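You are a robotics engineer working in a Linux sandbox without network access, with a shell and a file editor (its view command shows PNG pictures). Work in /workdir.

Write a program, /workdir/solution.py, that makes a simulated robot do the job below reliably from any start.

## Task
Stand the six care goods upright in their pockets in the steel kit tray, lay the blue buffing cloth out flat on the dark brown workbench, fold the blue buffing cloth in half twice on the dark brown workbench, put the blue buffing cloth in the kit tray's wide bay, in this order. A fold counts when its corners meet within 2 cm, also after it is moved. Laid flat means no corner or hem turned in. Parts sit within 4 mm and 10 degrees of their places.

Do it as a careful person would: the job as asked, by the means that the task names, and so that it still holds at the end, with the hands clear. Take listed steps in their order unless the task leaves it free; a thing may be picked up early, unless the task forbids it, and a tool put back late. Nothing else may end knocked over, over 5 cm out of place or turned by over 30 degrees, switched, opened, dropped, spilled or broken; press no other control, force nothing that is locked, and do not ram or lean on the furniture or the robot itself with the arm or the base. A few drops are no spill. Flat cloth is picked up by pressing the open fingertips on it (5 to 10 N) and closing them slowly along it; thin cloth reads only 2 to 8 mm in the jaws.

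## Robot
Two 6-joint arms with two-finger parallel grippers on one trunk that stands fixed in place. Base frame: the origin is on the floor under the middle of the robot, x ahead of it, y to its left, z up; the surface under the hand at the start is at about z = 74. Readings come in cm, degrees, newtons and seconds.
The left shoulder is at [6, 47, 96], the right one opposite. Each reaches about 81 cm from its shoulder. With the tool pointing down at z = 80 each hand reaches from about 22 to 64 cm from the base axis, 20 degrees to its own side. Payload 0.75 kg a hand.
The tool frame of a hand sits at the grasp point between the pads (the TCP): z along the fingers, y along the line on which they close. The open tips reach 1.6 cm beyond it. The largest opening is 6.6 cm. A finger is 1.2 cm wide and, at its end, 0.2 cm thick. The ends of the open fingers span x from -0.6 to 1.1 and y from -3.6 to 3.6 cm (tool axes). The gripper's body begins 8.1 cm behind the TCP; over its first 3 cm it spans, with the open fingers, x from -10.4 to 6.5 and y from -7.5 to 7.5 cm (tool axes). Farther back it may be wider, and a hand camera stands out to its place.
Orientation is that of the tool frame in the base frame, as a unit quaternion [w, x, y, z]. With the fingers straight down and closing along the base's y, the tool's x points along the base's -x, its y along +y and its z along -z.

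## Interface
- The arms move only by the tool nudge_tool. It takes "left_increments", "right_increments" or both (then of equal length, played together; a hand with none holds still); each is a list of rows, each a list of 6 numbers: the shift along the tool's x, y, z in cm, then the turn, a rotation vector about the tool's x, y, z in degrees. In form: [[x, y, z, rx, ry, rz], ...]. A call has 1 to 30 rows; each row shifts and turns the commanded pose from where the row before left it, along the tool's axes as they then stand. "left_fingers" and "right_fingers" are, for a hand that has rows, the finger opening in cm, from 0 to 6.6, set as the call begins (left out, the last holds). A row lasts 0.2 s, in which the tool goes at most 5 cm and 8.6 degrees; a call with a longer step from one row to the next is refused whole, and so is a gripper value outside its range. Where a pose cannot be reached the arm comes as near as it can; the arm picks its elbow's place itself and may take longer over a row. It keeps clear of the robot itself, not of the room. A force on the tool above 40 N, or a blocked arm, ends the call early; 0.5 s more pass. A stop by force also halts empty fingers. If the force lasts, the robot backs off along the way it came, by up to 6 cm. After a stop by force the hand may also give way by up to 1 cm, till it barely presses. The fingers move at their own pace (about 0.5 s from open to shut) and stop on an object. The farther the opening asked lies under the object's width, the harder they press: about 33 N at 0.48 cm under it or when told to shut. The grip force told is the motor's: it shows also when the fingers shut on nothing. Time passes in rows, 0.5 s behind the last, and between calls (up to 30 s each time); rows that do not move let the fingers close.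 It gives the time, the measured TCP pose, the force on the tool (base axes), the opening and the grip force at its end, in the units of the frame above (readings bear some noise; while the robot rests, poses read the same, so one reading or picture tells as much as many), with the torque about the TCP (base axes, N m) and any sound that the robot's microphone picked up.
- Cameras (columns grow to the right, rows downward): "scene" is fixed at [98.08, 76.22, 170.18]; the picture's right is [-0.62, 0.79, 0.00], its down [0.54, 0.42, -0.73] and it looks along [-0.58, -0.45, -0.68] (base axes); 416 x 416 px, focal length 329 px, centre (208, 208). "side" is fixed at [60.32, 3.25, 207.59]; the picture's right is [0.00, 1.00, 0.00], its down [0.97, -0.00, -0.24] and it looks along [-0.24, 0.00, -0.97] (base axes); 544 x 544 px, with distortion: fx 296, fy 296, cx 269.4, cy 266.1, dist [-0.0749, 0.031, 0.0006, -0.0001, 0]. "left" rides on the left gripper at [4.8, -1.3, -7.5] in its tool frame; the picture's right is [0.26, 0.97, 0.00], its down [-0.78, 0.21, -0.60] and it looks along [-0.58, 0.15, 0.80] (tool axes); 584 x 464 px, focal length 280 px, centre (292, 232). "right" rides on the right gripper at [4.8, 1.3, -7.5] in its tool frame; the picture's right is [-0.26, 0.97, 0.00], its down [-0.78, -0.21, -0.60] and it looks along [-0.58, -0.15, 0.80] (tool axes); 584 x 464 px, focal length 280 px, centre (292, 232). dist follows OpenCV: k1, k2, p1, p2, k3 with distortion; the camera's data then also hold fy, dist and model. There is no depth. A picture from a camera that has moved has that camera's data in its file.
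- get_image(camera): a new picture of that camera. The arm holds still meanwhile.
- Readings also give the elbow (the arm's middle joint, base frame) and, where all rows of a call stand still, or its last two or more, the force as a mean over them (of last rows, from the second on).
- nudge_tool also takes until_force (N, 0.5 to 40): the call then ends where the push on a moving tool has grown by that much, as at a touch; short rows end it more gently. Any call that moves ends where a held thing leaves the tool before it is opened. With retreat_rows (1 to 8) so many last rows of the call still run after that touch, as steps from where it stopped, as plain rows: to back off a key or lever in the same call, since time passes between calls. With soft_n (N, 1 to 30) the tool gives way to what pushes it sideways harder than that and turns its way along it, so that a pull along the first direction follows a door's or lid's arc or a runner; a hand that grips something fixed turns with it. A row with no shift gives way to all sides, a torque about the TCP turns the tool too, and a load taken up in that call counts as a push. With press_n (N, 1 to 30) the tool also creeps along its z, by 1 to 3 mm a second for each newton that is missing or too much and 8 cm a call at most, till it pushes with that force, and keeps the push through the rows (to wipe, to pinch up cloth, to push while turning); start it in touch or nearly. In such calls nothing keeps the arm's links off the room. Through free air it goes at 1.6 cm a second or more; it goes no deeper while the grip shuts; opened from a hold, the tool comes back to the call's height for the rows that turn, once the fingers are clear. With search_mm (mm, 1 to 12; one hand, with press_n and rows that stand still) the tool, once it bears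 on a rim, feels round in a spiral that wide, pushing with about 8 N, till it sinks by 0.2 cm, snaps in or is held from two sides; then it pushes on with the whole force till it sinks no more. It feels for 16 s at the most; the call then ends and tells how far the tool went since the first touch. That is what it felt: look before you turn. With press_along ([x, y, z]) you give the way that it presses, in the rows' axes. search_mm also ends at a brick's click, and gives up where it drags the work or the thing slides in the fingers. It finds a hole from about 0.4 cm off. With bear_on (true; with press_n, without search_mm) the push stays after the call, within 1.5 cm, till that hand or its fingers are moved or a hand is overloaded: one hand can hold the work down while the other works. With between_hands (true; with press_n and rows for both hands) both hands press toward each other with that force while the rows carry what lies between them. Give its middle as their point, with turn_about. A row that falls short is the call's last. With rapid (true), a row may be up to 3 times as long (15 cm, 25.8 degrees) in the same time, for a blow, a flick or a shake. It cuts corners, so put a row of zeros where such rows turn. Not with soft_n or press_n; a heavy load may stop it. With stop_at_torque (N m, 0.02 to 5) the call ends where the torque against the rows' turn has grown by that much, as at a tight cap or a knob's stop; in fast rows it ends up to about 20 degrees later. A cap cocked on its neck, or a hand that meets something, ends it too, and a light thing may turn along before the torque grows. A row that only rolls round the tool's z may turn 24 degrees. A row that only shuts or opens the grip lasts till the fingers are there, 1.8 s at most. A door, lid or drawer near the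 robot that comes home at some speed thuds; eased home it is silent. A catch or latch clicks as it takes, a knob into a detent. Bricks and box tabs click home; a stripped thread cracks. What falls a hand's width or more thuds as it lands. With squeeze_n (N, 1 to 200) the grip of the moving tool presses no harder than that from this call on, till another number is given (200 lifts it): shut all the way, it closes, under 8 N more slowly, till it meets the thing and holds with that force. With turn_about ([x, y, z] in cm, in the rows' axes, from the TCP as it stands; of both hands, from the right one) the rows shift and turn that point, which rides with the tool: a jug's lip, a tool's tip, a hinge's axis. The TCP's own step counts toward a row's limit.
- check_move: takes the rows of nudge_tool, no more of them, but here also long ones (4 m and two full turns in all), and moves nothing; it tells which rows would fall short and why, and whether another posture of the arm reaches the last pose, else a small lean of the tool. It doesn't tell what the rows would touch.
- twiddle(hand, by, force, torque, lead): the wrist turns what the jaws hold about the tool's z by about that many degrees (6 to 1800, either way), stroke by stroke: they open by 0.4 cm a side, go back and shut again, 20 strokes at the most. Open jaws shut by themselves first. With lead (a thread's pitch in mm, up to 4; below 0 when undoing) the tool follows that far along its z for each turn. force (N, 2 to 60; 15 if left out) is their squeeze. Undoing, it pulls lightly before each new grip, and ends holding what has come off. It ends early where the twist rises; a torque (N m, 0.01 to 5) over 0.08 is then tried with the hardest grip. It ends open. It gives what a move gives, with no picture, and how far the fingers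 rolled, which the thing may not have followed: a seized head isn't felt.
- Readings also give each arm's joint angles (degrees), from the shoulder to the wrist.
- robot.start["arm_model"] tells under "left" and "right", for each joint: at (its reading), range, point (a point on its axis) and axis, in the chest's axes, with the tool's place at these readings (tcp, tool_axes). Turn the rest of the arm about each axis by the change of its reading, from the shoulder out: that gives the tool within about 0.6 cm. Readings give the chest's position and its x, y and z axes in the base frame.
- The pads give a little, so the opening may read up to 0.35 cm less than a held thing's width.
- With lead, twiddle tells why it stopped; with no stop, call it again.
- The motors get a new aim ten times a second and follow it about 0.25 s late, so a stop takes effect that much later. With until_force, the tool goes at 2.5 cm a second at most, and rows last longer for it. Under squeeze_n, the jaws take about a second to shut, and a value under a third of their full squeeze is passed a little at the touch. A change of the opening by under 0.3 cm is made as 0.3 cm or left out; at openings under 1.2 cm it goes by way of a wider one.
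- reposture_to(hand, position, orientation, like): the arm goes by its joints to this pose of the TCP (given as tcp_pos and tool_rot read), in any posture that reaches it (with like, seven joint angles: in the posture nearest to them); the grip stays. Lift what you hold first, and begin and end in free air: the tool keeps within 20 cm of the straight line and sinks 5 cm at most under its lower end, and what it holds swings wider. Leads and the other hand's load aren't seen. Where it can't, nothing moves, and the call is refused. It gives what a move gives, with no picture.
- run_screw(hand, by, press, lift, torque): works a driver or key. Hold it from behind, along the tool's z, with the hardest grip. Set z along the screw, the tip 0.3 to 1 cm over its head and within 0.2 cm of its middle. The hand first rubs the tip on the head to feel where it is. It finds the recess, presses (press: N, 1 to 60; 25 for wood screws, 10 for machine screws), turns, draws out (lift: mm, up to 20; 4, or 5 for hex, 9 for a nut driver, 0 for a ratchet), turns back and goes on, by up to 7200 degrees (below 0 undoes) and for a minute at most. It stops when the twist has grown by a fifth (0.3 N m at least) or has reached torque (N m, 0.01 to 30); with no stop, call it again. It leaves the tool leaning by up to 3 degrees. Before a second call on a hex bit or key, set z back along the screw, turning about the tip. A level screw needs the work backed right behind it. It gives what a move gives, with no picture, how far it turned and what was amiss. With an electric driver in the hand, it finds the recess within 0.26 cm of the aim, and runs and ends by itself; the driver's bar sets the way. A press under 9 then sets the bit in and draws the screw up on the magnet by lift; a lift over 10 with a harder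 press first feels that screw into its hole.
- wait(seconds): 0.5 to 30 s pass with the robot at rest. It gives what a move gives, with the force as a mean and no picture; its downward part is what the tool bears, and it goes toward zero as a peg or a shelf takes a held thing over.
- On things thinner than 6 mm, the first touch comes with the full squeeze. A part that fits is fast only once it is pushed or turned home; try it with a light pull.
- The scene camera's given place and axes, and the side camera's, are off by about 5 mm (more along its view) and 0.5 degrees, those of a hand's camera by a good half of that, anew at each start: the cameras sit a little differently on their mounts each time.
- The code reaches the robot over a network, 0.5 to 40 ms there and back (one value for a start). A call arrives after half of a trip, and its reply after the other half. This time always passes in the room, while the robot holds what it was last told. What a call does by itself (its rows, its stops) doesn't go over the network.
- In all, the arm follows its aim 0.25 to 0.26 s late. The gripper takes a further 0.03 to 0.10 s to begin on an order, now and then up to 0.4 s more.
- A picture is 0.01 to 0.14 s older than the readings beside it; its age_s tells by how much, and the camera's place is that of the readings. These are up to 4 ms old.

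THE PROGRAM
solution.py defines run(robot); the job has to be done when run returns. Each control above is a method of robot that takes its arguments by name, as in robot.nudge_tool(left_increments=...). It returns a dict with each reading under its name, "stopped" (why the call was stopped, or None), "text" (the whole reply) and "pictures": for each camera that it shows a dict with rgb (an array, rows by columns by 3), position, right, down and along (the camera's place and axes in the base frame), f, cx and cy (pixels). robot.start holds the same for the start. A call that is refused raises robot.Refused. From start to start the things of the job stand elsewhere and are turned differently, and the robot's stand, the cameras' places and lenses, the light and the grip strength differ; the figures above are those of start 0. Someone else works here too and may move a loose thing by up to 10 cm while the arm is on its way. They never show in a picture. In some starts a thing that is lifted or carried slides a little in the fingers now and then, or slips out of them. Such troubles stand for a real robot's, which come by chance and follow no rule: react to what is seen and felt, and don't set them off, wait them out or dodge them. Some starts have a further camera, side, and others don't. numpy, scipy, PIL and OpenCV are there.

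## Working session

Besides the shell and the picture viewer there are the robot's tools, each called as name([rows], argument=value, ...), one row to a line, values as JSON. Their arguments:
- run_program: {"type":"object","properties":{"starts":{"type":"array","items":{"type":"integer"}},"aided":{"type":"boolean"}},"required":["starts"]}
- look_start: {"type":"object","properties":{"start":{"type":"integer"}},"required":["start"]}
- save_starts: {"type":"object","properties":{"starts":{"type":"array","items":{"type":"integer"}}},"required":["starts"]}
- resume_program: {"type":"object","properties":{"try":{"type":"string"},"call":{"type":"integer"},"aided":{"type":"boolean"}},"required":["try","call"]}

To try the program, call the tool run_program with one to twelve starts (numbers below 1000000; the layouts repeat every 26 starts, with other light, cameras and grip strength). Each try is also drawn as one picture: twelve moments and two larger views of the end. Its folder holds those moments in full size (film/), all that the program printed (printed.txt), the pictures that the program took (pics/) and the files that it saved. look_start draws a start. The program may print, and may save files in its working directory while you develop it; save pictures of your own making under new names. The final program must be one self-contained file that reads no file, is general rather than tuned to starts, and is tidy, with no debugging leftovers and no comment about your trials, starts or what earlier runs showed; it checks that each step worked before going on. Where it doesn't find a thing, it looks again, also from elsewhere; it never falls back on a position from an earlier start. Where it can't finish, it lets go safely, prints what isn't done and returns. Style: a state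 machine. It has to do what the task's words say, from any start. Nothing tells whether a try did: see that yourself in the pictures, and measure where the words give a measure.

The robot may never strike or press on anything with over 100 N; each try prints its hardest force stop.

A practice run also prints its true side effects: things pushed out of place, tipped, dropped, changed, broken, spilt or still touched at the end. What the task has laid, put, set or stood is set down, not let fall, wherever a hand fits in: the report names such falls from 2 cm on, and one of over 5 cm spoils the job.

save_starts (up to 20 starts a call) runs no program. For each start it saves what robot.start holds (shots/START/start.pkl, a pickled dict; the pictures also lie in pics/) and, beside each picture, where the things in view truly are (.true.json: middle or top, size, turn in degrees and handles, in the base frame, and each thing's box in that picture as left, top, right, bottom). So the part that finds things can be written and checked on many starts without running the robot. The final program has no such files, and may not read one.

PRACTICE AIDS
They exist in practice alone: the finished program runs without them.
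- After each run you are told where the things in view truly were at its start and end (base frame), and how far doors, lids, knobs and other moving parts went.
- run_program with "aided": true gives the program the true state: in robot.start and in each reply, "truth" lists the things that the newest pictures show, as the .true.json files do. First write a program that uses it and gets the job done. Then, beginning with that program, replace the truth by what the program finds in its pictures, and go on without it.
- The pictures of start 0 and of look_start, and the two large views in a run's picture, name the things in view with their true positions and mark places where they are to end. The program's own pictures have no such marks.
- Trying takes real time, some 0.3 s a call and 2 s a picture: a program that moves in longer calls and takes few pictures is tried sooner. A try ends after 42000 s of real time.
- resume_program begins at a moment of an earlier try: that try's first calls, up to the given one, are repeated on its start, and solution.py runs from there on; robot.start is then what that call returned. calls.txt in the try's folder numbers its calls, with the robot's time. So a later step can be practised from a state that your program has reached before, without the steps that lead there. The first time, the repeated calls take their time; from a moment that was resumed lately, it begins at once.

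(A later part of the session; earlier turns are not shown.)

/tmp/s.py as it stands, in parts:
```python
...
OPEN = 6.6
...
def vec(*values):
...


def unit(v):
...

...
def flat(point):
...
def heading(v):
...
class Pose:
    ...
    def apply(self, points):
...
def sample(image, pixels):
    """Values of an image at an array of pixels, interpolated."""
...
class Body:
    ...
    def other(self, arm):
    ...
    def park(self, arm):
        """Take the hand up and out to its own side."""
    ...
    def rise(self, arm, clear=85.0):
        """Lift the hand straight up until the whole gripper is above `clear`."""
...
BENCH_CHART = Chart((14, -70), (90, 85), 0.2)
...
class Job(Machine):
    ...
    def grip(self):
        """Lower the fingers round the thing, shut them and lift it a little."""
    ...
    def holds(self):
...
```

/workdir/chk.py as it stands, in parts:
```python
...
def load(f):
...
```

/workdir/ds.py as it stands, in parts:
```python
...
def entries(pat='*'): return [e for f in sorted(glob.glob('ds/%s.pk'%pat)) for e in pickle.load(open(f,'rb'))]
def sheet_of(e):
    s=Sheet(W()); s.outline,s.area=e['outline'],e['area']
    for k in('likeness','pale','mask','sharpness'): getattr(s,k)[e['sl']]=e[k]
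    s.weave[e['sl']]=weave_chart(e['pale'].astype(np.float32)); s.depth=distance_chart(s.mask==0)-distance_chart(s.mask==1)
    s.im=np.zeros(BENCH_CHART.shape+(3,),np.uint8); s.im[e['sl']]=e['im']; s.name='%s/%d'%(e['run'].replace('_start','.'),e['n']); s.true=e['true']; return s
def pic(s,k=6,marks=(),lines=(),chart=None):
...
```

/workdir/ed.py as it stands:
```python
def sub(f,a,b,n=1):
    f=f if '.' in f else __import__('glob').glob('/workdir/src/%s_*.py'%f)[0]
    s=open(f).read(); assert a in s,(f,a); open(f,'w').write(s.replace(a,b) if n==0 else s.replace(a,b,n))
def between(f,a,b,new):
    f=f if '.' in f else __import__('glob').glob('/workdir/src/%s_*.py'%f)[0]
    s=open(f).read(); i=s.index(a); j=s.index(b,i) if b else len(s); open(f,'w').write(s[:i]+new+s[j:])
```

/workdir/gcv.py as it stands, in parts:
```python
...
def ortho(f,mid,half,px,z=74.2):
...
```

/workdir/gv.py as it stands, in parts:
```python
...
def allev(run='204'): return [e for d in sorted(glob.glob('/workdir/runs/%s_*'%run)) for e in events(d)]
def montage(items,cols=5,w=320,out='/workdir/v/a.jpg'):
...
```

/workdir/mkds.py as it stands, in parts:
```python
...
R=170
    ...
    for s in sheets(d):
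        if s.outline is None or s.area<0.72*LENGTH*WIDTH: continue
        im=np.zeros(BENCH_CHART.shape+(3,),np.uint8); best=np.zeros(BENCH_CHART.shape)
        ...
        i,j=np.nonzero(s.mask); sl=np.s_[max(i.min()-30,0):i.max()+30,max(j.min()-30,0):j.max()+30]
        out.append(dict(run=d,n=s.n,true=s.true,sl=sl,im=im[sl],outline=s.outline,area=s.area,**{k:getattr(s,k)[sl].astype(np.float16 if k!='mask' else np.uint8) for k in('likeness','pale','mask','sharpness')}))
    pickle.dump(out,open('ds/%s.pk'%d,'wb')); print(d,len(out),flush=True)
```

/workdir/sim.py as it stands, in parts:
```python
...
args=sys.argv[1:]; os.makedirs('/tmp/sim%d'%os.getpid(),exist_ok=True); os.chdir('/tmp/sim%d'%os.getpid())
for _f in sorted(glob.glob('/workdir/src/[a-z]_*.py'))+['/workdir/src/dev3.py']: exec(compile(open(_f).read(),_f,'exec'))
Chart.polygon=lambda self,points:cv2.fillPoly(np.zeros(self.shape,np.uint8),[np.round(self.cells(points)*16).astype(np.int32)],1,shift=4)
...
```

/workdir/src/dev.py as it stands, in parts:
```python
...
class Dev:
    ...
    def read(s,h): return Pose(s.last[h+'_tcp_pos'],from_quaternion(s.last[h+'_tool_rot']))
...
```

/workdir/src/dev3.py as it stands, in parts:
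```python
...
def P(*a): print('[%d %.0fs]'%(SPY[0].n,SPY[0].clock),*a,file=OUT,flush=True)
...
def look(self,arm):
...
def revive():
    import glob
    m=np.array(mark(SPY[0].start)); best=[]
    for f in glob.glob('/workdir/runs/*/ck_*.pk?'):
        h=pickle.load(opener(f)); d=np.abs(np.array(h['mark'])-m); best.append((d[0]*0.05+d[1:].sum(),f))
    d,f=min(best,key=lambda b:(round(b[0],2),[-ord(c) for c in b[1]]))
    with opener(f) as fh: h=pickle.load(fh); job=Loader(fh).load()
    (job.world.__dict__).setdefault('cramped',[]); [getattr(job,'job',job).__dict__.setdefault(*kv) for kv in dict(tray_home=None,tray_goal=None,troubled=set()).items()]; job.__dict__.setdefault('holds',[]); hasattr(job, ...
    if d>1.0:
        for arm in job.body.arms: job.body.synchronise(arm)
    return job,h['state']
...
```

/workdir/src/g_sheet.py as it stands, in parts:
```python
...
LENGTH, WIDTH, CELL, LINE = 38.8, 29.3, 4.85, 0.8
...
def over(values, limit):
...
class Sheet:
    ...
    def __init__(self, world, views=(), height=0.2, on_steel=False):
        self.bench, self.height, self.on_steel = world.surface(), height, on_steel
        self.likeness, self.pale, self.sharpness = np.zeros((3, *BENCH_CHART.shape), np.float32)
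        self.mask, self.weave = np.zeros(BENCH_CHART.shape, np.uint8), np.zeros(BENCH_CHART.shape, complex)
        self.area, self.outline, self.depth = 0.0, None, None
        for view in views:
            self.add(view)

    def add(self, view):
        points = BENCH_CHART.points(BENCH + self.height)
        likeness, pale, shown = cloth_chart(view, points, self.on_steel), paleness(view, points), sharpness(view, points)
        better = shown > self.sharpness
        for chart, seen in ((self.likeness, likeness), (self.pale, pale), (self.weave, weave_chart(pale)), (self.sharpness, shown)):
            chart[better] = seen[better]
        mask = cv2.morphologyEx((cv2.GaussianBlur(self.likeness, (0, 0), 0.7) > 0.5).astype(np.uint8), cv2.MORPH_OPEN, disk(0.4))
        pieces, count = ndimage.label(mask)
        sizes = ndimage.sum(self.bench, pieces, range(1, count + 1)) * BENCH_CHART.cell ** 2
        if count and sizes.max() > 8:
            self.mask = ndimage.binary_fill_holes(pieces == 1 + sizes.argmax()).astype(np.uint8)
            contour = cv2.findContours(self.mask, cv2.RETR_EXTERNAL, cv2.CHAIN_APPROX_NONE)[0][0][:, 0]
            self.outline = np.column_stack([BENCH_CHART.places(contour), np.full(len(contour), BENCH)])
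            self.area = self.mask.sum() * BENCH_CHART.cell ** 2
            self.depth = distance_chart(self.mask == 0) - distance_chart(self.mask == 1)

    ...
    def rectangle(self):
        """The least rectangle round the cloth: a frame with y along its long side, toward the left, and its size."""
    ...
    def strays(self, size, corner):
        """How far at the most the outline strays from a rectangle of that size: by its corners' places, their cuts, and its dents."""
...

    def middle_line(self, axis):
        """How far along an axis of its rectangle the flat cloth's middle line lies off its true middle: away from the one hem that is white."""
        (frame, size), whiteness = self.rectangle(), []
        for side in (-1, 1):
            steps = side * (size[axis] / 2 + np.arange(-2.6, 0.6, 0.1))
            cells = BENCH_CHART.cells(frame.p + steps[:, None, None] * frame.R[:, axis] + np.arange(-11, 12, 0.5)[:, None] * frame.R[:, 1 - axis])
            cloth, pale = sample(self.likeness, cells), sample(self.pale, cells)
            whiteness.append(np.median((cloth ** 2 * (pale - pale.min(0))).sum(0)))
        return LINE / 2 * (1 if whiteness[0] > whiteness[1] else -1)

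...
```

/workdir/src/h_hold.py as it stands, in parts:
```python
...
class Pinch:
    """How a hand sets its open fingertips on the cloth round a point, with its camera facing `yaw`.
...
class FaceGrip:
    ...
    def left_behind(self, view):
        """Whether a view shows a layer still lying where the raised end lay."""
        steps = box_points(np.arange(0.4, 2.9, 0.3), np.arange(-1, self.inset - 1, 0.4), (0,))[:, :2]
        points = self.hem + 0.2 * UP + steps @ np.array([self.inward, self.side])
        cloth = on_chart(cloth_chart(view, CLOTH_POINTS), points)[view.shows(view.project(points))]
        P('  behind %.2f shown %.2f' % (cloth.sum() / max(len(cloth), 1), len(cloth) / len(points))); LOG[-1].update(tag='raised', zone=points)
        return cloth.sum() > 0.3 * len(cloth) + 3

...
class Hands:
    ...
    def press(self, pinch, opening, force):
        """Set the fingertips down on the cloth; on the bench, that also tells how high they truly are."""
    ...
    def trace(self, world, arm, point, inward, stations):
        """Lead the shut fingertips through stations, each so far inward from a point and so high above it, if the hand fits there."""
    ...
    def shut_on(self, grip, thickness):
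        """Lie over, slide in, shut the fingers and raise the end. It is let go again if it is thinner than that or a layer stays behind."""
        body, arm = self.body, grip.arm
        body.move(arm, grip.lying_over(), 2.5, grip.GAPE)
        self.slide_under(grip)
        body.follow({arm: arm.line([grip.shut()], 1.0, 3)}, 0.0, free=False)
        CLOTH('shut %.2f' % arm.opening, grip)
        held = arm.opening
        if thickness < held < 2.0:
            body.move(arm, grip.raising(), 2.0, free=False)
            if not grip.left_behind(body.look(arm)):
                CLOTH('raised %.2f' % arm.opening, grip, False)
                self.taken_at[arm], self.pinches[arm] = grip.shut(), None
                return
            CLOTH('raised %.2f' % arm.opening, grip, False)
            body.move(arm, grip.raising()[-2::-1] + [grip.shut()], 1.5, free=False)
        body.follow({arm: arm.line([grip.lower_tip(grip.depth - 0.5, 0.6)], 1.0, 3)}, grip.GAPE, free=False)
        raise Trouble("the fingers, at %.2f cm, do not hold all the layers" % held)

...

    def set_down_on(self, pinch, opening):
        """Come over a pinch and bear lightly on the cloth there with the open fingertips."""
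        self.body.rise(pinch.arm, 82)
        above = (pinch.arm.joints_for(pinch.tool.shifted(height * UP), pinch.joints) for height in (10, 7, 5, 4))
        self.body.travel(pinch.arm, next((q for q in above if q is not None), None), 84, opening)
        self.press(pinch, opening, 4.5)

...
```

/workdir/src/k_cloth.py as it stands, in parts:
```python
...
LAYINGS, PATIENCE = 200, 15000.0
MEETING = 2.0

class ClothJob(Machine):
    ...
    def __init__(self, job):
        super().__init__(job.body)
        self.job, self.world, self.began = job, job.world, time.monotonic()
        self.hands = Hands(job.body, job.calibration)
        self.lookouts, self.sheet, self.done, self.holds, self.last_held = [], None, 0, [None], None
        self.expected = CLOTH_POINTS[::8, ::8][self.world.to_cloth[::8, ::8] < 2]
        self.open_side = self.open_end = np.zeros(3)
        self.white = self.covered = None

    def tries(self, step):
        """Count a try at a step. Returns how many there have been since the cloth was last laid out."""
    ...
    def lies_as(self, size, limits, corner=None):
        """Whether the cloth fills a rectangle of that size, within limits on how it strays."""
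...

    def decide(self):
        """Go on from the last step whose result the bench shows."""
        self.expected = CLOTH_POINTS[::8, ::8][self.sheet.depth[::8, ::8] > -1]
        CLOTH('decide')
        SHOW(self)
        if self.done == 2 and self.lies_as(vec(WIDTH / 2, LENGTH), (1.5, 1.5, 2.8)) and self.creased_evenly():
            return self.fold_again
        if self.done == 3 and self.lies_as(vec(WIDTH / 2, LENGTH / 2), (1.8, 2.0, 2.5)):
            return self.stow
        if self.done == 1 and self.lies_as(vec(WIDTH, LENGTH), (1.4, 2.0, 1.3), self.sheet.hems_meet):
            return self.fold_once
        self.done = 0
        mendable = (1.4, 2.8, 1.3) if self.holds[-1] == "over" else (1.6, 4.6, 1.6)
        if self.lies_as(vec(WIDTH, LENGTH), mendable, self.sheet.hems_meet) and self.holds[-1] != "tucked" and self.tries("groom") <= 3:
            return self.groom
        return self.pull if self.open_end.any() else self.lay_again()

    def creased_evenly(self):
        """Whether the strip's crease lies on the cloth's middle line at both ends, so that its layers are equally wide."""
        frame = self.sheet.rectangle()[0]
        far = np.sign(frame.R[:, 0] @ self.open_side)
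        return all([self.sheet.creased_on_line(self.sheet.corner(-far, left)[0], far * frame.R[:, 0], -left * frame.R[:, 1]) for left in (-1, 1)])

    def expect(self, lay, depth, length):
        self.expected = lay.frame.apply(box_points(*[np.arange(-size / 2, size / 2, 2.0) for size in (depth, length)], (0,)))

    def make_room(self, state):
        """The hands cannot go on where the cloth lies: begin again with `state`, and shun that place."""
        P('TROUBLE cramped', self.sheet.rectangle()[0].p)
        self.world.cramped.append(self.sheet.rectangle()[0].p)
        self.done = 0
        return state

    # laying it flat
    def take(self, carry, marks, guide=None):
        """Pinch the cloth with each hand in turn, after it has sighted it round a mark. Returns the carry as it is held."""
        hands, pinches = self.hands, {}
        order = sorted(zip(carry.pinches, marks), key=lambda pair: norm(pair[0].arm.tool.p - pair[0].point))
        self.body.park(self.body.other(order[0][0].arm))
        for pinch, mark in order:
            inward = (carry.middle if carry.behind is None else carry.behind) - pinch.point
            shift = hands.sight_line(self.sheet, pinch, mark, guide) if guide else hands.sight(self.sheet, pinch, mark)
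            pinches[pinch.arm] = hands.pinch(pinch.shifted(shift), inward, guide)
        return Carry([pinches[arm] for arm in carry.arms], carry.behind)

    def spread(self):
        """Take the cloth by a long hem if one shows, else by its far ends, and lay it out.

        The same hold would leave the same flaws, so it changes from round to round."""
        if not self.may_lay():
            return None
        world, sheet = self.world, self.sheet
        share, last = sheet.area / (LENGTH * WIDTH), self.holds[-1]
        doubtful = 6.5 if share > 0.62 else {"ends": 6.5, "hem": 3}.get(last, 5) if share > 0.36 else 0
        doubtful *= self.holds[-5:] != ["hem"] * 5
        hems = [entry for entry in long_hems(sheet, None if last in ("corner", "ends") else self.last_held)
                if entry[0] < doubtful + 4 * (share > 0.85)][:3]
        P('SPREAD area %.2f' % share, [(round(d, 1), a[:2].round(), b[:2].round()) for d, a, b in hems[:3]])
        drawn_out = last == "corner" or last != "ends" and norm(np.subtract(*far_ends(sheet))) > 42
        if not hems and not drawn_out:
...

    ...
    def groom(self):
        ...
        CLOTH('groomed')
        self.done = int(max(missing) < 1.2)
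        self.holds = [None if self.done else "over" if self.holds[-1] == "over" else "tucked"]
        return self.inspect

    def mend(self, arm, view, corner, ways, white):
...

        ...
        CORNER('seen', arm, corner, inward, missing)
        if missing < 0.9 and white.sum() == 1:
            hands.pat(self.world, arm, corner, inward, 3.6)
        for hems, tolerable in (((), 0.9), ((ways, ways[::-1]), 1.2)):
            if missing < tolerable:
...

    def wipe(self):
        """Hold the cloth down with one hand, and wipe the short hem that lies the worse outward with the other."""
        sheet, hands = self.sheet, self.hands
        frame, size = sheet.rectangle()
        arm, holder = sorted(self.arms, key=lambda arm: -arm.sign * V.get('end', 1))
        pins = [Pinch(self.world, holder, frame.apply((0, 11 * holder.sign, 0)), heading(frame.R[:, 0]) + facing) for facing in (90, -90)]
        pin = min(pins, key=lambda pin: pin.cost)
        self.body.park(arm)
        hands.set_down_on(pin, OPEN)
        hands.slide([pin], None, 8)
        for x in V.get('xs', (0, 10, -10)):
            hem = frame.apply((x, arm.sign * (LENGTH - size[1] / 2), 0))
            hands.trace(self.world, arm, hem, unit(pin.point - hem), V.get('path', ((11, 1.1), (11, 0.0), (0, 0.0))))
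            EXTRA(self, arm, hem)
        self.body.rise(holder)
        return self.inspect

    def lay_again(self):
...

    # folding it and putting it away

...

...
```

resume_program(try="179_start38", call=157, aided=true)

```text
start 38: the program ran to its end; ended at 373 s after 33 calls; force stops 0; side effects: none; picture: runs/216_start38/film.png
truly, at the start (base frame, cm): steel kit tray middle [42.7, 53.8, 75.4], turned 178.0 degrees; polish bottle middle [65.7, 52.1, 78.4], turned 144.0 degrees; wax jar middle [55.4, 26.3, 76.0], turned -40.0 degrees; buffing bar middle [60.6, 62.2, 77.1], turned 110.0 degrees; buffing bar middle [72.5, 29.5, 77.1], turned 23.0 degrees; scouring block middle [58.8, 15.4, 76.3], turned -26.0 degrees; hand brush middle [75.3, 36.9, 76.5], turned -147.0 degrees; blue buffing cloth middle [40.2, 12.0, 76.5], its own corners [[42.5, 6.4, 74.1], [52.0, 7.4, 74.1], [44.3, 7.2, 77.4], [29.4, 20.2, 74.1]], 19% lying open; dark brown workbench top [60.0, -10.5, 74.0], turned -90.0 degrees; kit tray's wide bay top [39.2, 53.9, 74.4], turned 178.0 degrees; washer middle [70.8, -14.7, 76.0], turned -90.0 degrees; sleeve nut middle [72.8, -12.5, 76.3], turned 36.0 degrees
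truly, at the end (base frame, cm): steel kit tray middle [42.7, 53.8, 75.4], turned 178.0 degrees; polish bottle middle [65.7, 52.1, 78.4], turned 144.0 degrees; wax jar middle [55.4, 26.3, 76.0], turned -40.0 degrees; buffing bar middle [60.6, 62.2, 77.1], turned 110.0 degrees; buffing bar middle [72.5, 29.5, 77.1], turned 23.0 degrees; scouring block middle [58.8, 15.4, 76.3], turned -26.0 degrees; hand brush middle [75.3, 36.9, 76.5], turned -147.0 degrees; blue buffing cloth middle [40.0, -6.2, 74.2], its own corners [[51.8, 10.5, 74.1], [24.6, 12.2, 74.1], [27.2, -26.9, 74.1], [56.3, -22.3, 74.3]], 91% lying open; dark brown workbench top [60.0, -10.5, 74.0], turned -90.0 degrees; kit tray's wide bay top [39.2, 53.9, 74.4], turned 178.0 degrees; washer middle [70.8, -14.7, 76.0], turned -90.0 degrees; sleeve nut middle [72.8, -12.5, 76.3], turned 36.0 degrees; washer middle [73.0, -16.3, 76.8], turned -90.0 degrees; sleeve nut middle [74.6, -11.7, 76.4], turned -83.0 degrees; wide washer middle [72.2, -19.5, 76.6], turned -88.0 degrees
```

```bash
cd /workdir && cut -c1-200 runs/216_*/out.txt | tail -22; python3 - <<'EOF'
from gv import *
fs=sorted(glob.glob('runs/216_*/pics/*_left.png'))[:4]
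it=[(cv2.resize(cv2.imread(f),(400,346)),'') for f in ['runs/179_start38/sheet_0157.jpg']+fs+glob.glob('runs/216_*/sheet*')]
montage(it,3,480)
EOF
```

```text
[157 318s] REVIVED /workdir/runs/179_start38/ck_157.pkz 0.08 spread
[157 318s] VARIANT state='wipe',end=1
[160 323s]   pressed right lean 0.0 [-0.1 -0.1  0.1] F 8.5
[164 333s]   pat left 0 [-0.  -0.2  0. ] 0.2
[165 337s]   pat left [ 0.1 -0.3  0.2] 1.0
[171 343s]   pat left 0 [ 0.1 -0.1  0. ] 0.7
[172 347s]   pat left [-0.4 -0.7  0.3] -0.3
[178 354s]   pat left 0 [-0.2  0.1 -0.1] -1.0
[179 359s]   pat left [ 0.1 -0.2  0.2] 0.2
[182 362s]   why {'apart': 7}
[190 373s] TRUE decide open 0.91 top 76.0 [[51.6, 10.5, 0.1], [24.4, 12.2, 0.1], [27.0, -26.9, 0.1], [56.1, -22.3, 0.3]] gaps [27.3 29.5 33.1 39.2 44.8 46.9] level 46.9
[190 373s]   views 3
[190 373s]   shape [29.   39.41] [1.42 1.28 0.93]
[190 373s] VERDICT groom
[190 373s] END 0 ['stand the brush in its pocket', 'stand the block in its pocket', 'stand the jar in its pocket', 'stand the bar in its pocket', 'stand the bar in its pocket', 'stand the bottle in it
[190 373s] real 568.2515218257904
```

View /workdir/v/a.jpg

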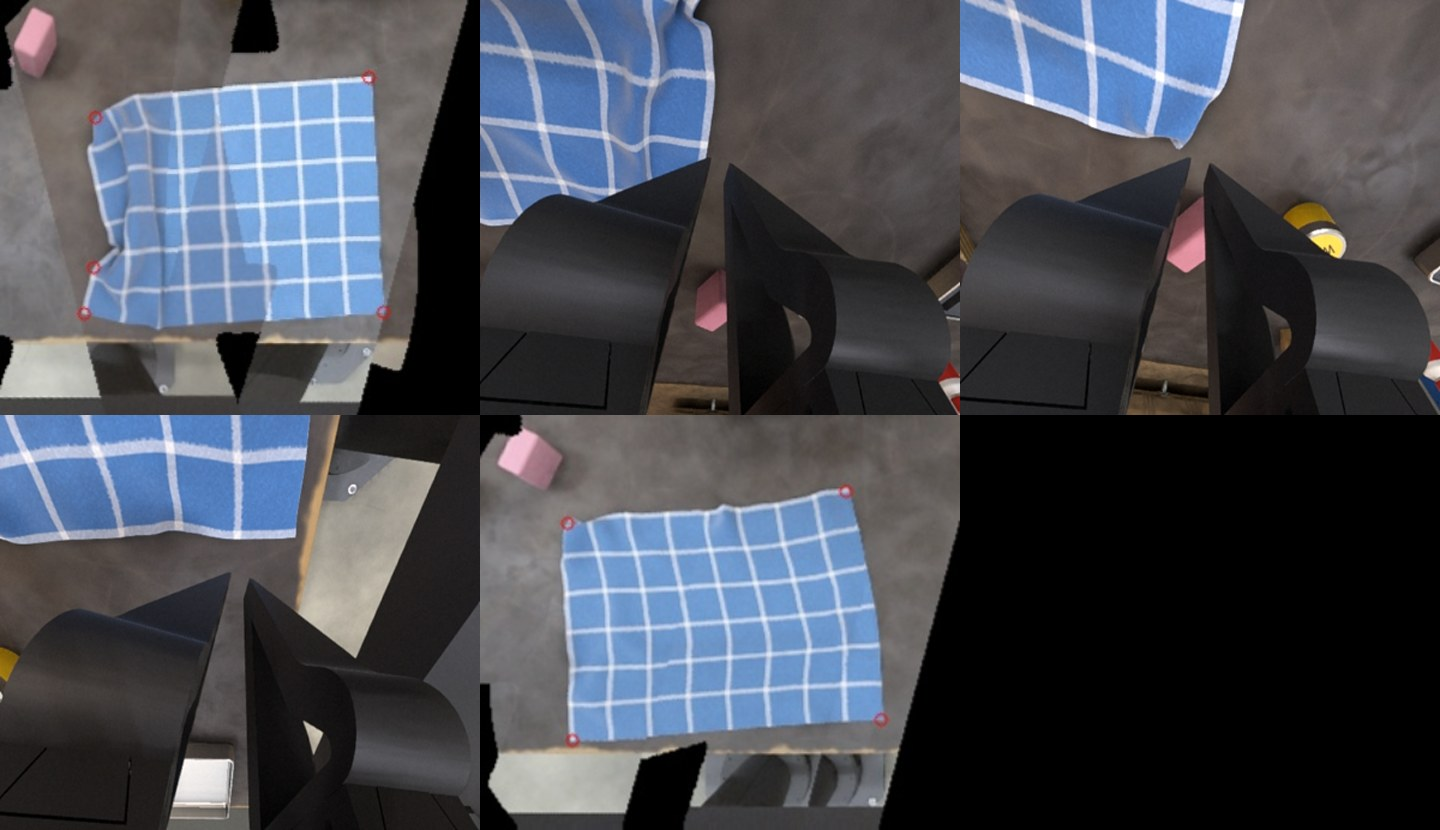

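```bash
cd /workdir && cat > t.py <<'EOF'
from ed import *
sub('g','''    def middle_line(self''','''    def evenness(self, left):
        """How well the white lines near one end of the flat cloth keep their distance from its hem: under 0.5 if that is rolled or pleated."""
        frame, steps = self.rectangle()[0], np.arange(0, 24, 0.2)
        cells = BENCH_CHART.cells(frame.p + np.arange(-12, 12.1, 0.5)[:, None, None] * frame.R[:, 0] + left * steps[:, None] * frame.R[:, 1])
        inside = 0.2 * (sample(self.depth, cells) > 0).sum(1, keepdims=True) - steps
        pale = sample(self.pale, cells)
        lines = over(pale, ndimage.minimum_filter1d(pale, 11)) ** 3 * (np.abs(inside - 1.5 * CELL) < CELL)
        return (lines * np.cos(2 * np.pi * inside / CELL)).sum() / (lines.sum() + 1e-6)

    def middle_line(self''')
exec(open('ds.py').read())
it=[]; good=[]
for e in entries():
    sh=e['area']/LENGTH/WIDTH
    if sh<0.8: continue
    s=sheet_of(e); st=s.strays(vec(WIDTH,LENGTH),s.hems_meet); ok=(st<(1.6,4.6,1.6)).all(); ev=[s.evenness(l) for l in(1,-1)]
    if ok: good.append(min(ev))
    if not ok or min(ev)<0.4: it.append((min(ev),pic(s,4),'%.2f %.1f|%.1f %s %.0fx%.0f'%(sh,*ev,'G'*int(ok),*s.rectangle()[1])))
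print(np.percentile(good,(0,5,10,25,50,75)),len(it)); it.sort(key=lambda i:i[0]); montage([i[1:] for i in it[:100]],10,184,'v/a.jpg')
EOF
python3 t.py
```

```text
[-0.5   0.42  0.62  0.78  0.83  0.87] 104
```

View /workdir/v/a.jpg

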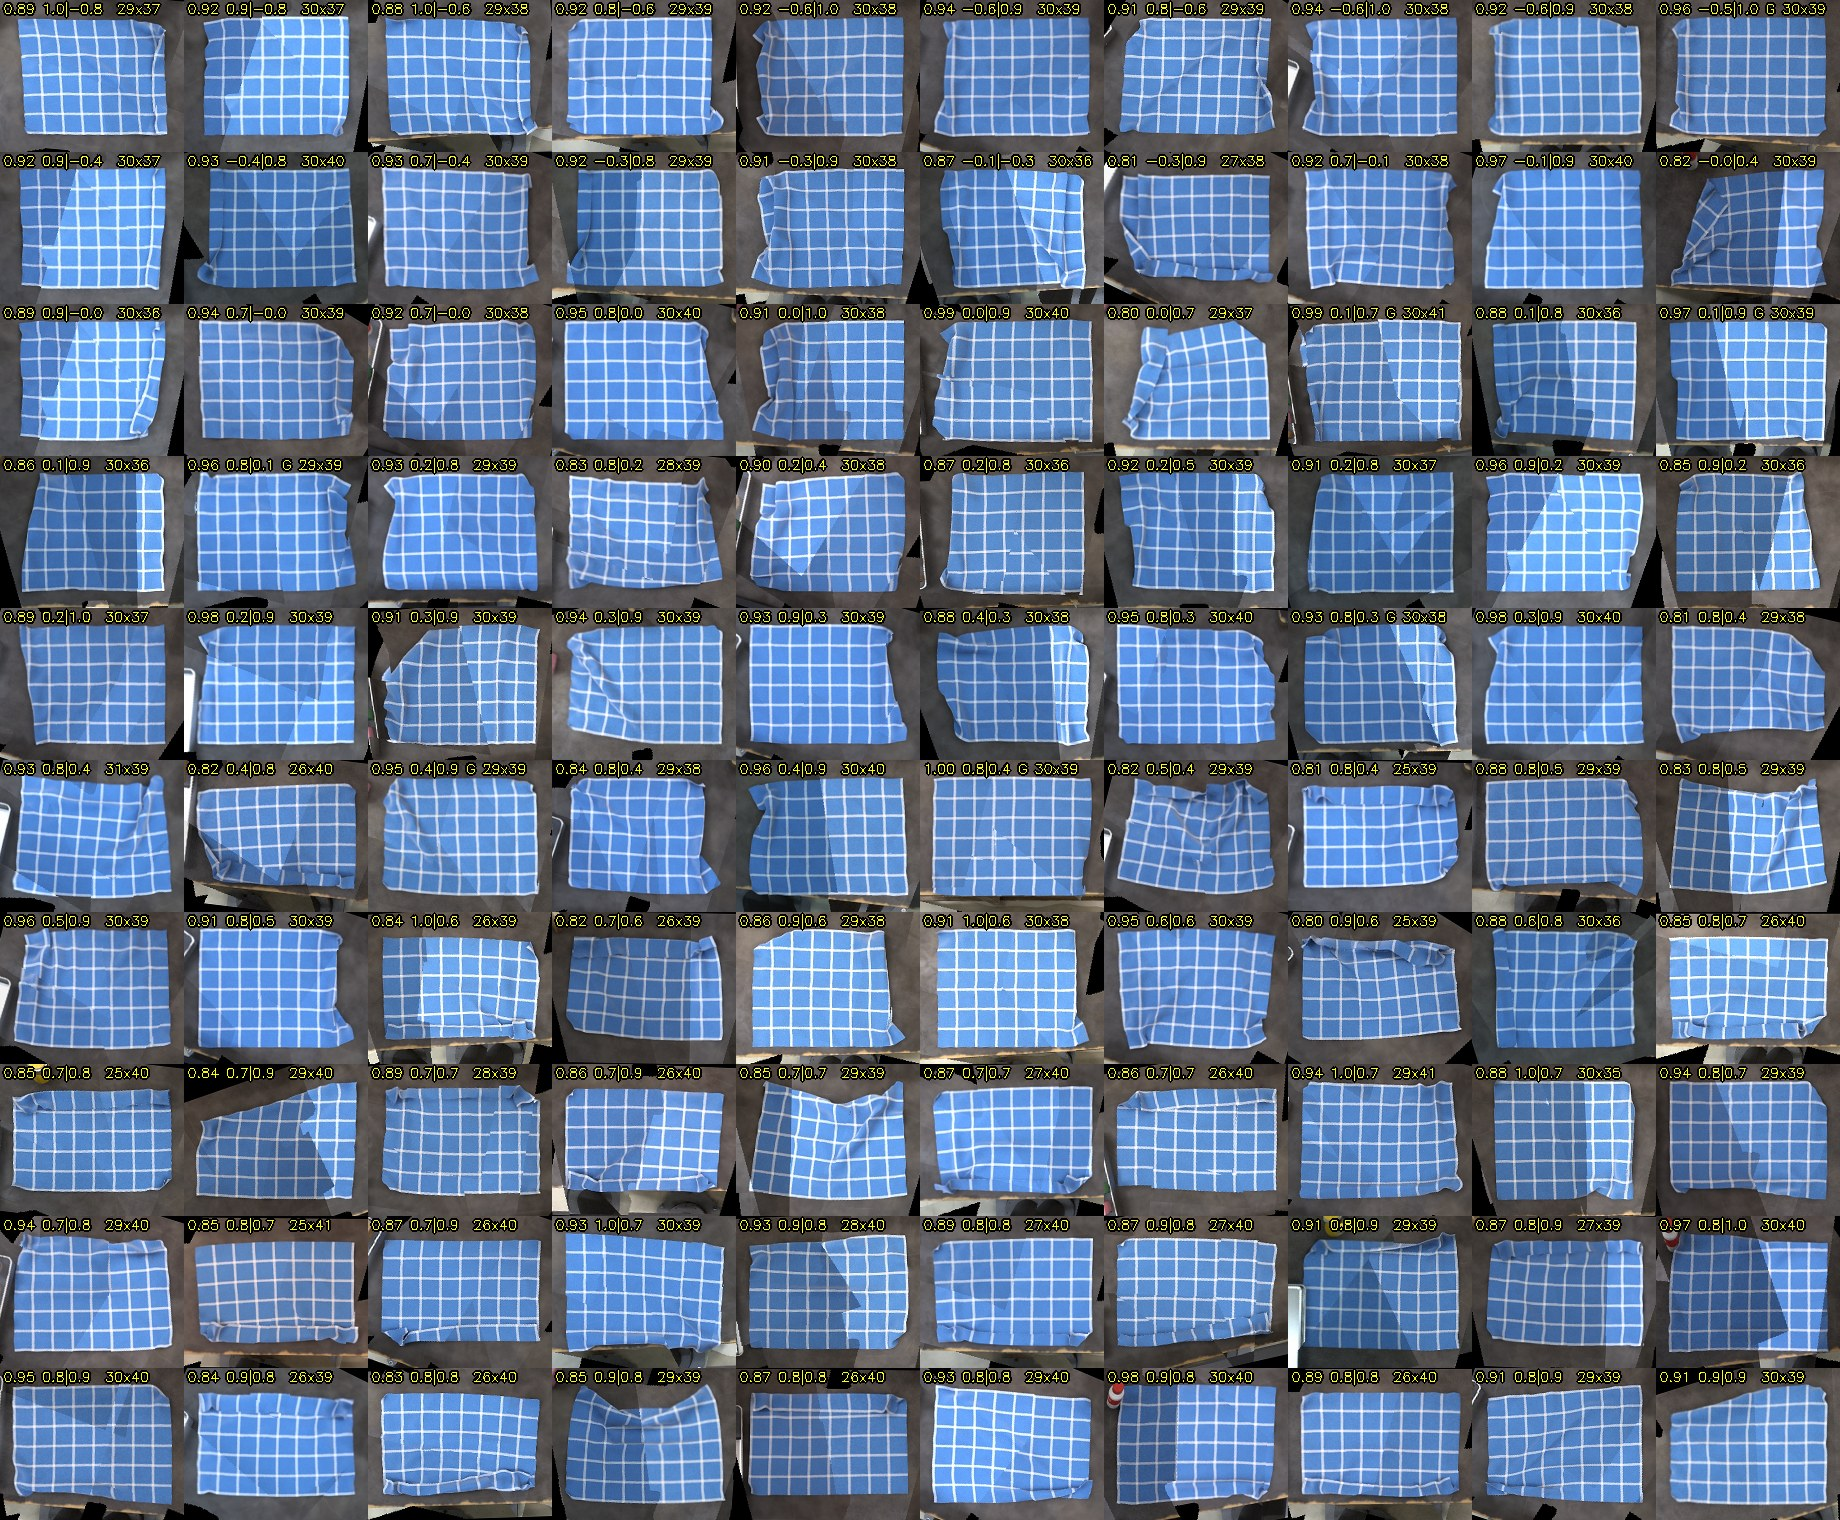

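```bash
cd /workdir && cat > t.py <<'EOF'
from ed import *
between('k','        if self.done == 1 and','    def creased_evenly','''        self.done = 0
        return self.pull if self.open_end.any() else self.flatten

    def flatten(self):
        """Choose what brings the cloth nearer to lying flat.

        What neither wiping nor grooming opens, or outlasts layings, is tucked under. Failing all else, begin afresh."""
        sheet, turned = self.sheet, self.holds[-1] == "over"
        in_a_row = lambda *kinds: len(list(itertools.takewhile(kinds.__contains__, reversed(self.holds))))
        rolled = sheet.share > 0.8 and min(sheet.evenness(left) for left in (-1, 1)) < (0.35 if sheet.share > 0.96 else 0.5)
        P('  share %.2f even %.2f %.2f' % (sheet.share, sheet.evenness(1), sheet.evenness(-1)))
        if rolled and self.tries("wiping") == 1:
            return self.wipe
        if not rolled and self.tucked is None and self.lies_flat((1.4, 2.8 if turned else 4.6, 1.6)) and self.tries("grooming") <= 3:
            return self.groom
        if turned:
            return self.spread
        if in_a_row("hem", "again", "over") >= 11:
            return self.pull
        return self.turn_over if rolled or self.tucked or sheet.share > 0.8 and in_a_row("again") >= 3 else self.spread

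''')
sub('k','''        if self.done == 2 and self.lies_as''','''        if self.done == 1 and self.lies_flat((1.55, 2.2, 1.4)):
            return self.fold_once
        if self.done == 2 and self.lies_as''')
sub('k','''    def decide(self):''','''    def lies_flat(self, limits):
        return self.lies_as(vec(WIDTH, LENGTH), limits, self.sheet.hems_meet)

    def decide(self):''')
sub('k','''        self.done = int(max(missing) < 1.2)
        self.holds = [None if self.done else "over" if self.holds[-1] == "over" else "tucked"]
''','''        self.tucked = max(missing) >= TUCK
        if not self.tucked:
            self.done, self.holds = 1, [None]
''')
sub('k','((ways, ways[::-1]), 1.2))','((ways, ways[::-1]), TUCK))')
sub('k','MEETING = 2.0','MEETING, CURL, TUCK = 2.0, 0.9, 1.2')
sub('k','missing < 0.9 and white','missing < CURL and white'); sub('k','(((), 0.9),','(((), CURL),')
sub('k','self.white = self.covered = None','self.white = self.covered = self.tucked = None')
sub('k','''        hands, pinches = self.hands, {}
''','''        hands, pinches = self.hands, {}
        self.done, self.tucked = 0, None
''')
sub('k','''        share, last = sheet.area / (LENGTH * WIDTH), self.holds[-1]''','''        share, last = sheet.share, self.holds[-1]''')
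sub('g','self.area, self.outline','self.share, self.outline'); sub('g','self.area = self.mask.sum() * BENCH_CHART.cell ** 2','self.share = self.mask.sum() * BENCH_CHART.cell ** 2 / (LENGTH * WIDTH)')
sub('ds.py',"s.outline,s.area=e['outline'],e['area']","s.outline,s.share=e['outline'],e['area']/LENGTH/WIDTH")
sub('mkds.py','s.area<0.72*LENGTH*WIDTH','s.share<0.72'); sub('mkds.py','area=s.area','area=s.share*LENGTH*WIDTH')
between('k','    def wipe(self','    # folding it and putting','''    def wipe(self):
        """Hold the cloth down with one hand, and wipe its less even end outward with the other."""
        sheet, hands = self.sheet, self.hands
        frame, size = sheet.rectangle()
        arm, holder = sorted(self.arms, key=lambda arm: sheet.evenness(arm.sign))
        pins = (Pinch(self.world, holder, frame.apply((0, y * holder.sign, 0)), heading(frame.R[:, 0]) + facing)
                for y in (13, 10) for facing in (90, -90))
        pin = min(pins, key=lambda pin: pin.cost)
        self.body.park(arm)
        hands.set_down_on(pin, OPEN, 8)
        for x in (0, 9.5, -9.5):
            hem = frame.apply((x, arm.sign * (LENGTH - size[1] / 2), 0))
            hands.trace(self.world, arm, hem, unit(pin.point - hem), ((11, 1.1), (11, 0.05), (0, 0.05)))
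        self.body.rise(holder)
        return self.inspect

''')
sub('h','def set_down_on(self, pinch, opening):','def set_down_on(self, pinch, opening, force=4.5):'); sub('h','self.press(pinch, opening, 4.5)','self.press(pinch, opening, force)')
sub('h','and bear lightly on the cloth','and bear on the cloth')
sub('h','np.arange(-1, self.inset - 1, 0.4)','np.arange(-2.6, 3.6, 0.4)')
sub('h','if not grip.left_behind(body.look(arm)):','if held > thickness + 0.04 or not grip.left_behind(body.look(arm)):')
sub('src/dev3.py',"job.__dict__.setdefault('missed',False)","job.__dict__.setdefault('tucked',None), job.sheet and job.sheet.__dict__.setdefault('share',job.sheet.mask.sum()*0.04/LENGTH/WIDTH)")
EOF
python3 t.py; grep -n "area" src/[a-k]_*.py | grep -v minArea | head; for d in runs/19[3-9]_* runs/20[0-3]_*; do echo "== $d"; grep -h "LAYERS \(patted\|before\)\|covered\|TRUE FINAL" $d/out.txt | sed 's/ [0-9]*s\]/]/; s/LAYERS//' | cut -c1-165; done
```

```text
src/e_goods.py:117:        area = matched = 0.0
src/e_goods.py:121:                area += inside.sum()
src/e_goods.py:124:        return float(matched / max(area + spilled, 0.25 * cv2.contourArea(cv2.convexHull(corners.astype(np.float32))), 1))
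src/e_goods.py:209:    for area, centre in zip(stats[1:, 4], centres[1:]):
src/e_goods.py:211:        size = area * (view.pose.local(place)[2] / view.focal[0]) ** 2
src/e_goods.py:212:        if area < 6 or not 1.0 < size < 70 or not within(place):
src/k_cloth.py:172:        P('SPREAD area %.2f' % share, [(round(d, 1), a[:2].round(), b[:2].round()) for d, a, b in hems[:3]])
== runs/193_start113
[220]  before est [0.  0.2] 0.2  | true [0, 1] end [-0.6 -0.3] side [0.9 0.6] z [0.2 0.5] max 0.5
== runs/194_start113
[220]  before est [0.  0.2] 0.2  | true [0, 1] end [-0.6 -0.3] side [0.9 0.6] z [0.2 0.5] max 0.5
[255]  patted est [2.6 0.7] 2.7  | true [0, 1, 2, 3] end [0.  0.3 0.2 2.7] side [0.4 0.2 0.5 1. ] z [0.1 0.5 0.7 0.8] max 2.8
[255] FOLD2 covered [0.   0.43] gaps [2.65 0.68]
== runs/195_start113
[220]  before est [0.  0.2] 0.2  | true [0, 1] end [-0.5 -0.3] side [0.9 0.6] z [0.2 0.5] max 0.5
== runs/196_start113
[220]  before est [0.  0.1] 0.1  | true [0, 1] end [-0.6 -0.4] side [0.9 0.6] z [0.2 0.5] max 0.5
== runs/197_start113
[220]  before est [0.  0.2] 0.2  | true [0, 1] end [-0.6 -0.3] side [0.8 0.6] z [0.2 0.5] max 0.5
== runs/198_start113
[220]  before est [0.1 0.2] 0.2  | true [0, 1] end [-0.4 -0.2] side [0.8 0.5] z [0.2 0.5] max 0.5
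== runs/199_start113
[220]  before est [0.  0.2] 0.2  | true [0, 1] end [-0.6 -0.4] side [0.9 0.6] z [0.2 0.5] max 0.5
== runs/200_start113
[220]  before est [0.  0.2] 0.2  | true [0, 1] end [-0.6 -0.3] side [0.8 0.6] z [0.2 0.5] max 0.5
== runs/201_start113
[220]  before est [0.  0.2] 0.2  | true [0, 1] end [-0.6 -0.3] side [0.9 0.6] z [0.2 0.5] max 0.5 top 75.4
[257]  patted est [1.5 0.9] 1.8  | true [0, 1, 2, 3] end [0.8 0.9 0.  1.4] side [0.9 0.6 0.3 1.2] z [0.1 0.5 0.8 0.9] max 1.6 top 76.6
[257] FOLD2 covered [0. 0.] gaps [1.5  0.92]
[290] TRUE FINAL x [7.5 7.5 7.6 6.9] y [ 9.3  9.3 10.2  9. ] z [0.2 0.5 0.7 0.9] top 76.7 max 1.4
[307]  patted est [1.3 0.7] 1.5  | true [0, 1, 2, 3] end [1.  1.  0.1 1.2] side [ 0.1 -0.  -0.1  0.5] z [0.6 0.9 1.2 1.2] max 1.3 top 76.7
== runs/202_start43
== runs/202_start71
[608]  before est [ 0.8 -0.2] 0.8  | true [2, 3] end [0.4 1.2] side [1.2 1. ] z [0.4 1.1] max 1.1 top 75.4
[630] FOLD2 covered [1.13 0.  ] gaps [0.07 1.42]
[1251]  before est [0.5 0.2] 0.5  | true [0, 1] end [-0.2  1.5] side [1.4 2. ] z [0.1 2. ] max 2.6 top 76.0
[1288]  patted est [1.6 0.7] 1.7  | true [0, 1, 2, 3] end [0.1 1.  0.2 1.6] side [1.2 1.1 1.7 2.1] z [0.1 1.1 1.  1.8] max 2.4 top 76.6
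[1288] FOLD2 covered [0. 0.] gaps [1.58 0.74]
[1323] TRUE FINAL x [6.5 7.3 6.1 5.7] y [10.8  9.8 11.   9.2] z [0.2 2.6 2.4 3.3] top 77.7 max 3.6
[1344]  patted est [1.7 1.6] 2.4  | true [0, 1, 2, 3] end [0.8 1.3 0.3 1.6] side [0.2 0.1 1.  1.5] z [0.6 1.7 1.2 2.2] max 2.2 top 76.6
== runs/202_start73
[636]  before est [0.2 1.2] 1.2  | true [2, 3] end [-0.2  0.1] side [0.6 2.3] z [0.1 1.4] max 2.1 top 76.1
[675]  patted est [1.  0.7] 1.2  | true [0, 1, 2, 3] end [-0.1  1.1  0.5  0.5] side [1.2 1.1 0.5 1.3] z [0.7 0.8 0.1 0.5] max 1.2 top 77.4
[675] FOLD2 covered [0.   1.11] gaps [1.   0.67]
[702] TRUE FINAL x [-6.2 -6.9  1.9 -5.4] y [10.5  9.3 -8.5 10.5] z [0.3 0.3 0.1 0.1] top 76.8 max 20.7
== runs/202_start75
[916]  before est [0.1 0.1] 0.2  | true [2, 3] end [0.1 0.7] side [0.8 0.7] z [0.4 1.9] max 1.6 top 75.9
[959]  patted est [1.1 0.5] 1.3  | true [0, 1, 2, 3] end [-0.   1.1  0.7  0.8] side [1.1 0.9 0.8 0.2] z [0.5 1.2 0.1 0.8] max 1.3 top 76.5
[959] FOLD2 covered [0.   0.72] gaps [1.14 0.52]
[993] TRUE FINAL x [-7.1 -7.4 -7.1 -7. ] y [10.4  9.3  9.6 10.2] z [0.4 1.3 0.1 0.3] top 77.5 max 1.5
== runs/203_start113
[220]  before est [-0.1  0.2] 0.2  | true [0, 1] end [-0.5 -0.3] side [0.9 0.6] z [0.2 0.5] max 0.5 top 75.4
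[226]  before est [0.1 0.2] 0.2  | true [0, 1] end [-0.5 -0.3] side [0.8 0.5] z [0.2 0.4] max 0.4 top 75.4
[228]  before est [0.4 0.2] 0.5  | true [2, 3] end [0.6 0.7] side [0.4 0.9] z [0.2 0.1] max 0.5 top 75.4
[234]  before est [0.3 0.2] 0.4  | true [2, 3] end [0.6 0.6] side [0.4 1. ] z [0.2 0.1] max 0.6 top 75.4
[270]  patted est [0.7 0.2] 0.7  | true [0, 1, 2, 3] end [0.8 0.9 0.  0.6] side [0.8 0.6 0.2 0.5] z [0.1 0.4 0.7 0.8] max 1.2 top 75.8
[270] FOLD2 covered [0.1  0.96] gaps [0.7  0.16]
[303] TRUE FINAL x [7.2 7.4 7.6 7.4] y [ 9.2  9.3 10.1  9.5] z [0.2 0.5 0.7 0.9] top 76.2 max 1.1
[320]  patted est [0.9 0.3] 0.9  | true [0, 1, 2, 3] end [0.9 0.9 0.1 0.7] side [ 0.4  0.2 -0.1  0.1] z [0.6 0.8 1.1 1.2] max 1.0 top 76.2
```

```bash
cd /workdir && cat > t.py <<'EOF'
from gcv import *
it=[]
for e in allev():
    if e['state'] in('check_bay','fold_again') and 'four corners' in e['msg']:
        for f,tag in zip(e['pics'][-2:],('laid','pat')):
            if e['state']=='fold_again' and tag=='laid' and 'inf' not in e['msg']: continue
            c=json.load(open(f[:-3]+'json')); im=cv2.imread(f); b=(im[...,0].astype(int)-im[...,2]>45); 
            t,xs,ys,_=ortho(f,c['position'],32,4,74.8); t=t.astype(int); b=cv2.morphologyEx((t[...,0]-t[...,2]>50).astype(np.uint8),cv2.MORPH_OPEN,np.ones((5,5)))>0
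            it.append((ortho(f,(xs[b].mean(),ys[b].mean()),13,10,74.8)[0],'%s %d %s %s'%(e['run'][-1],e['t'],tag,e['msg'].split()[-2])))
print(len(it)); montage(it,7,260)
EOF
python3 t.py
```

```text
24
```

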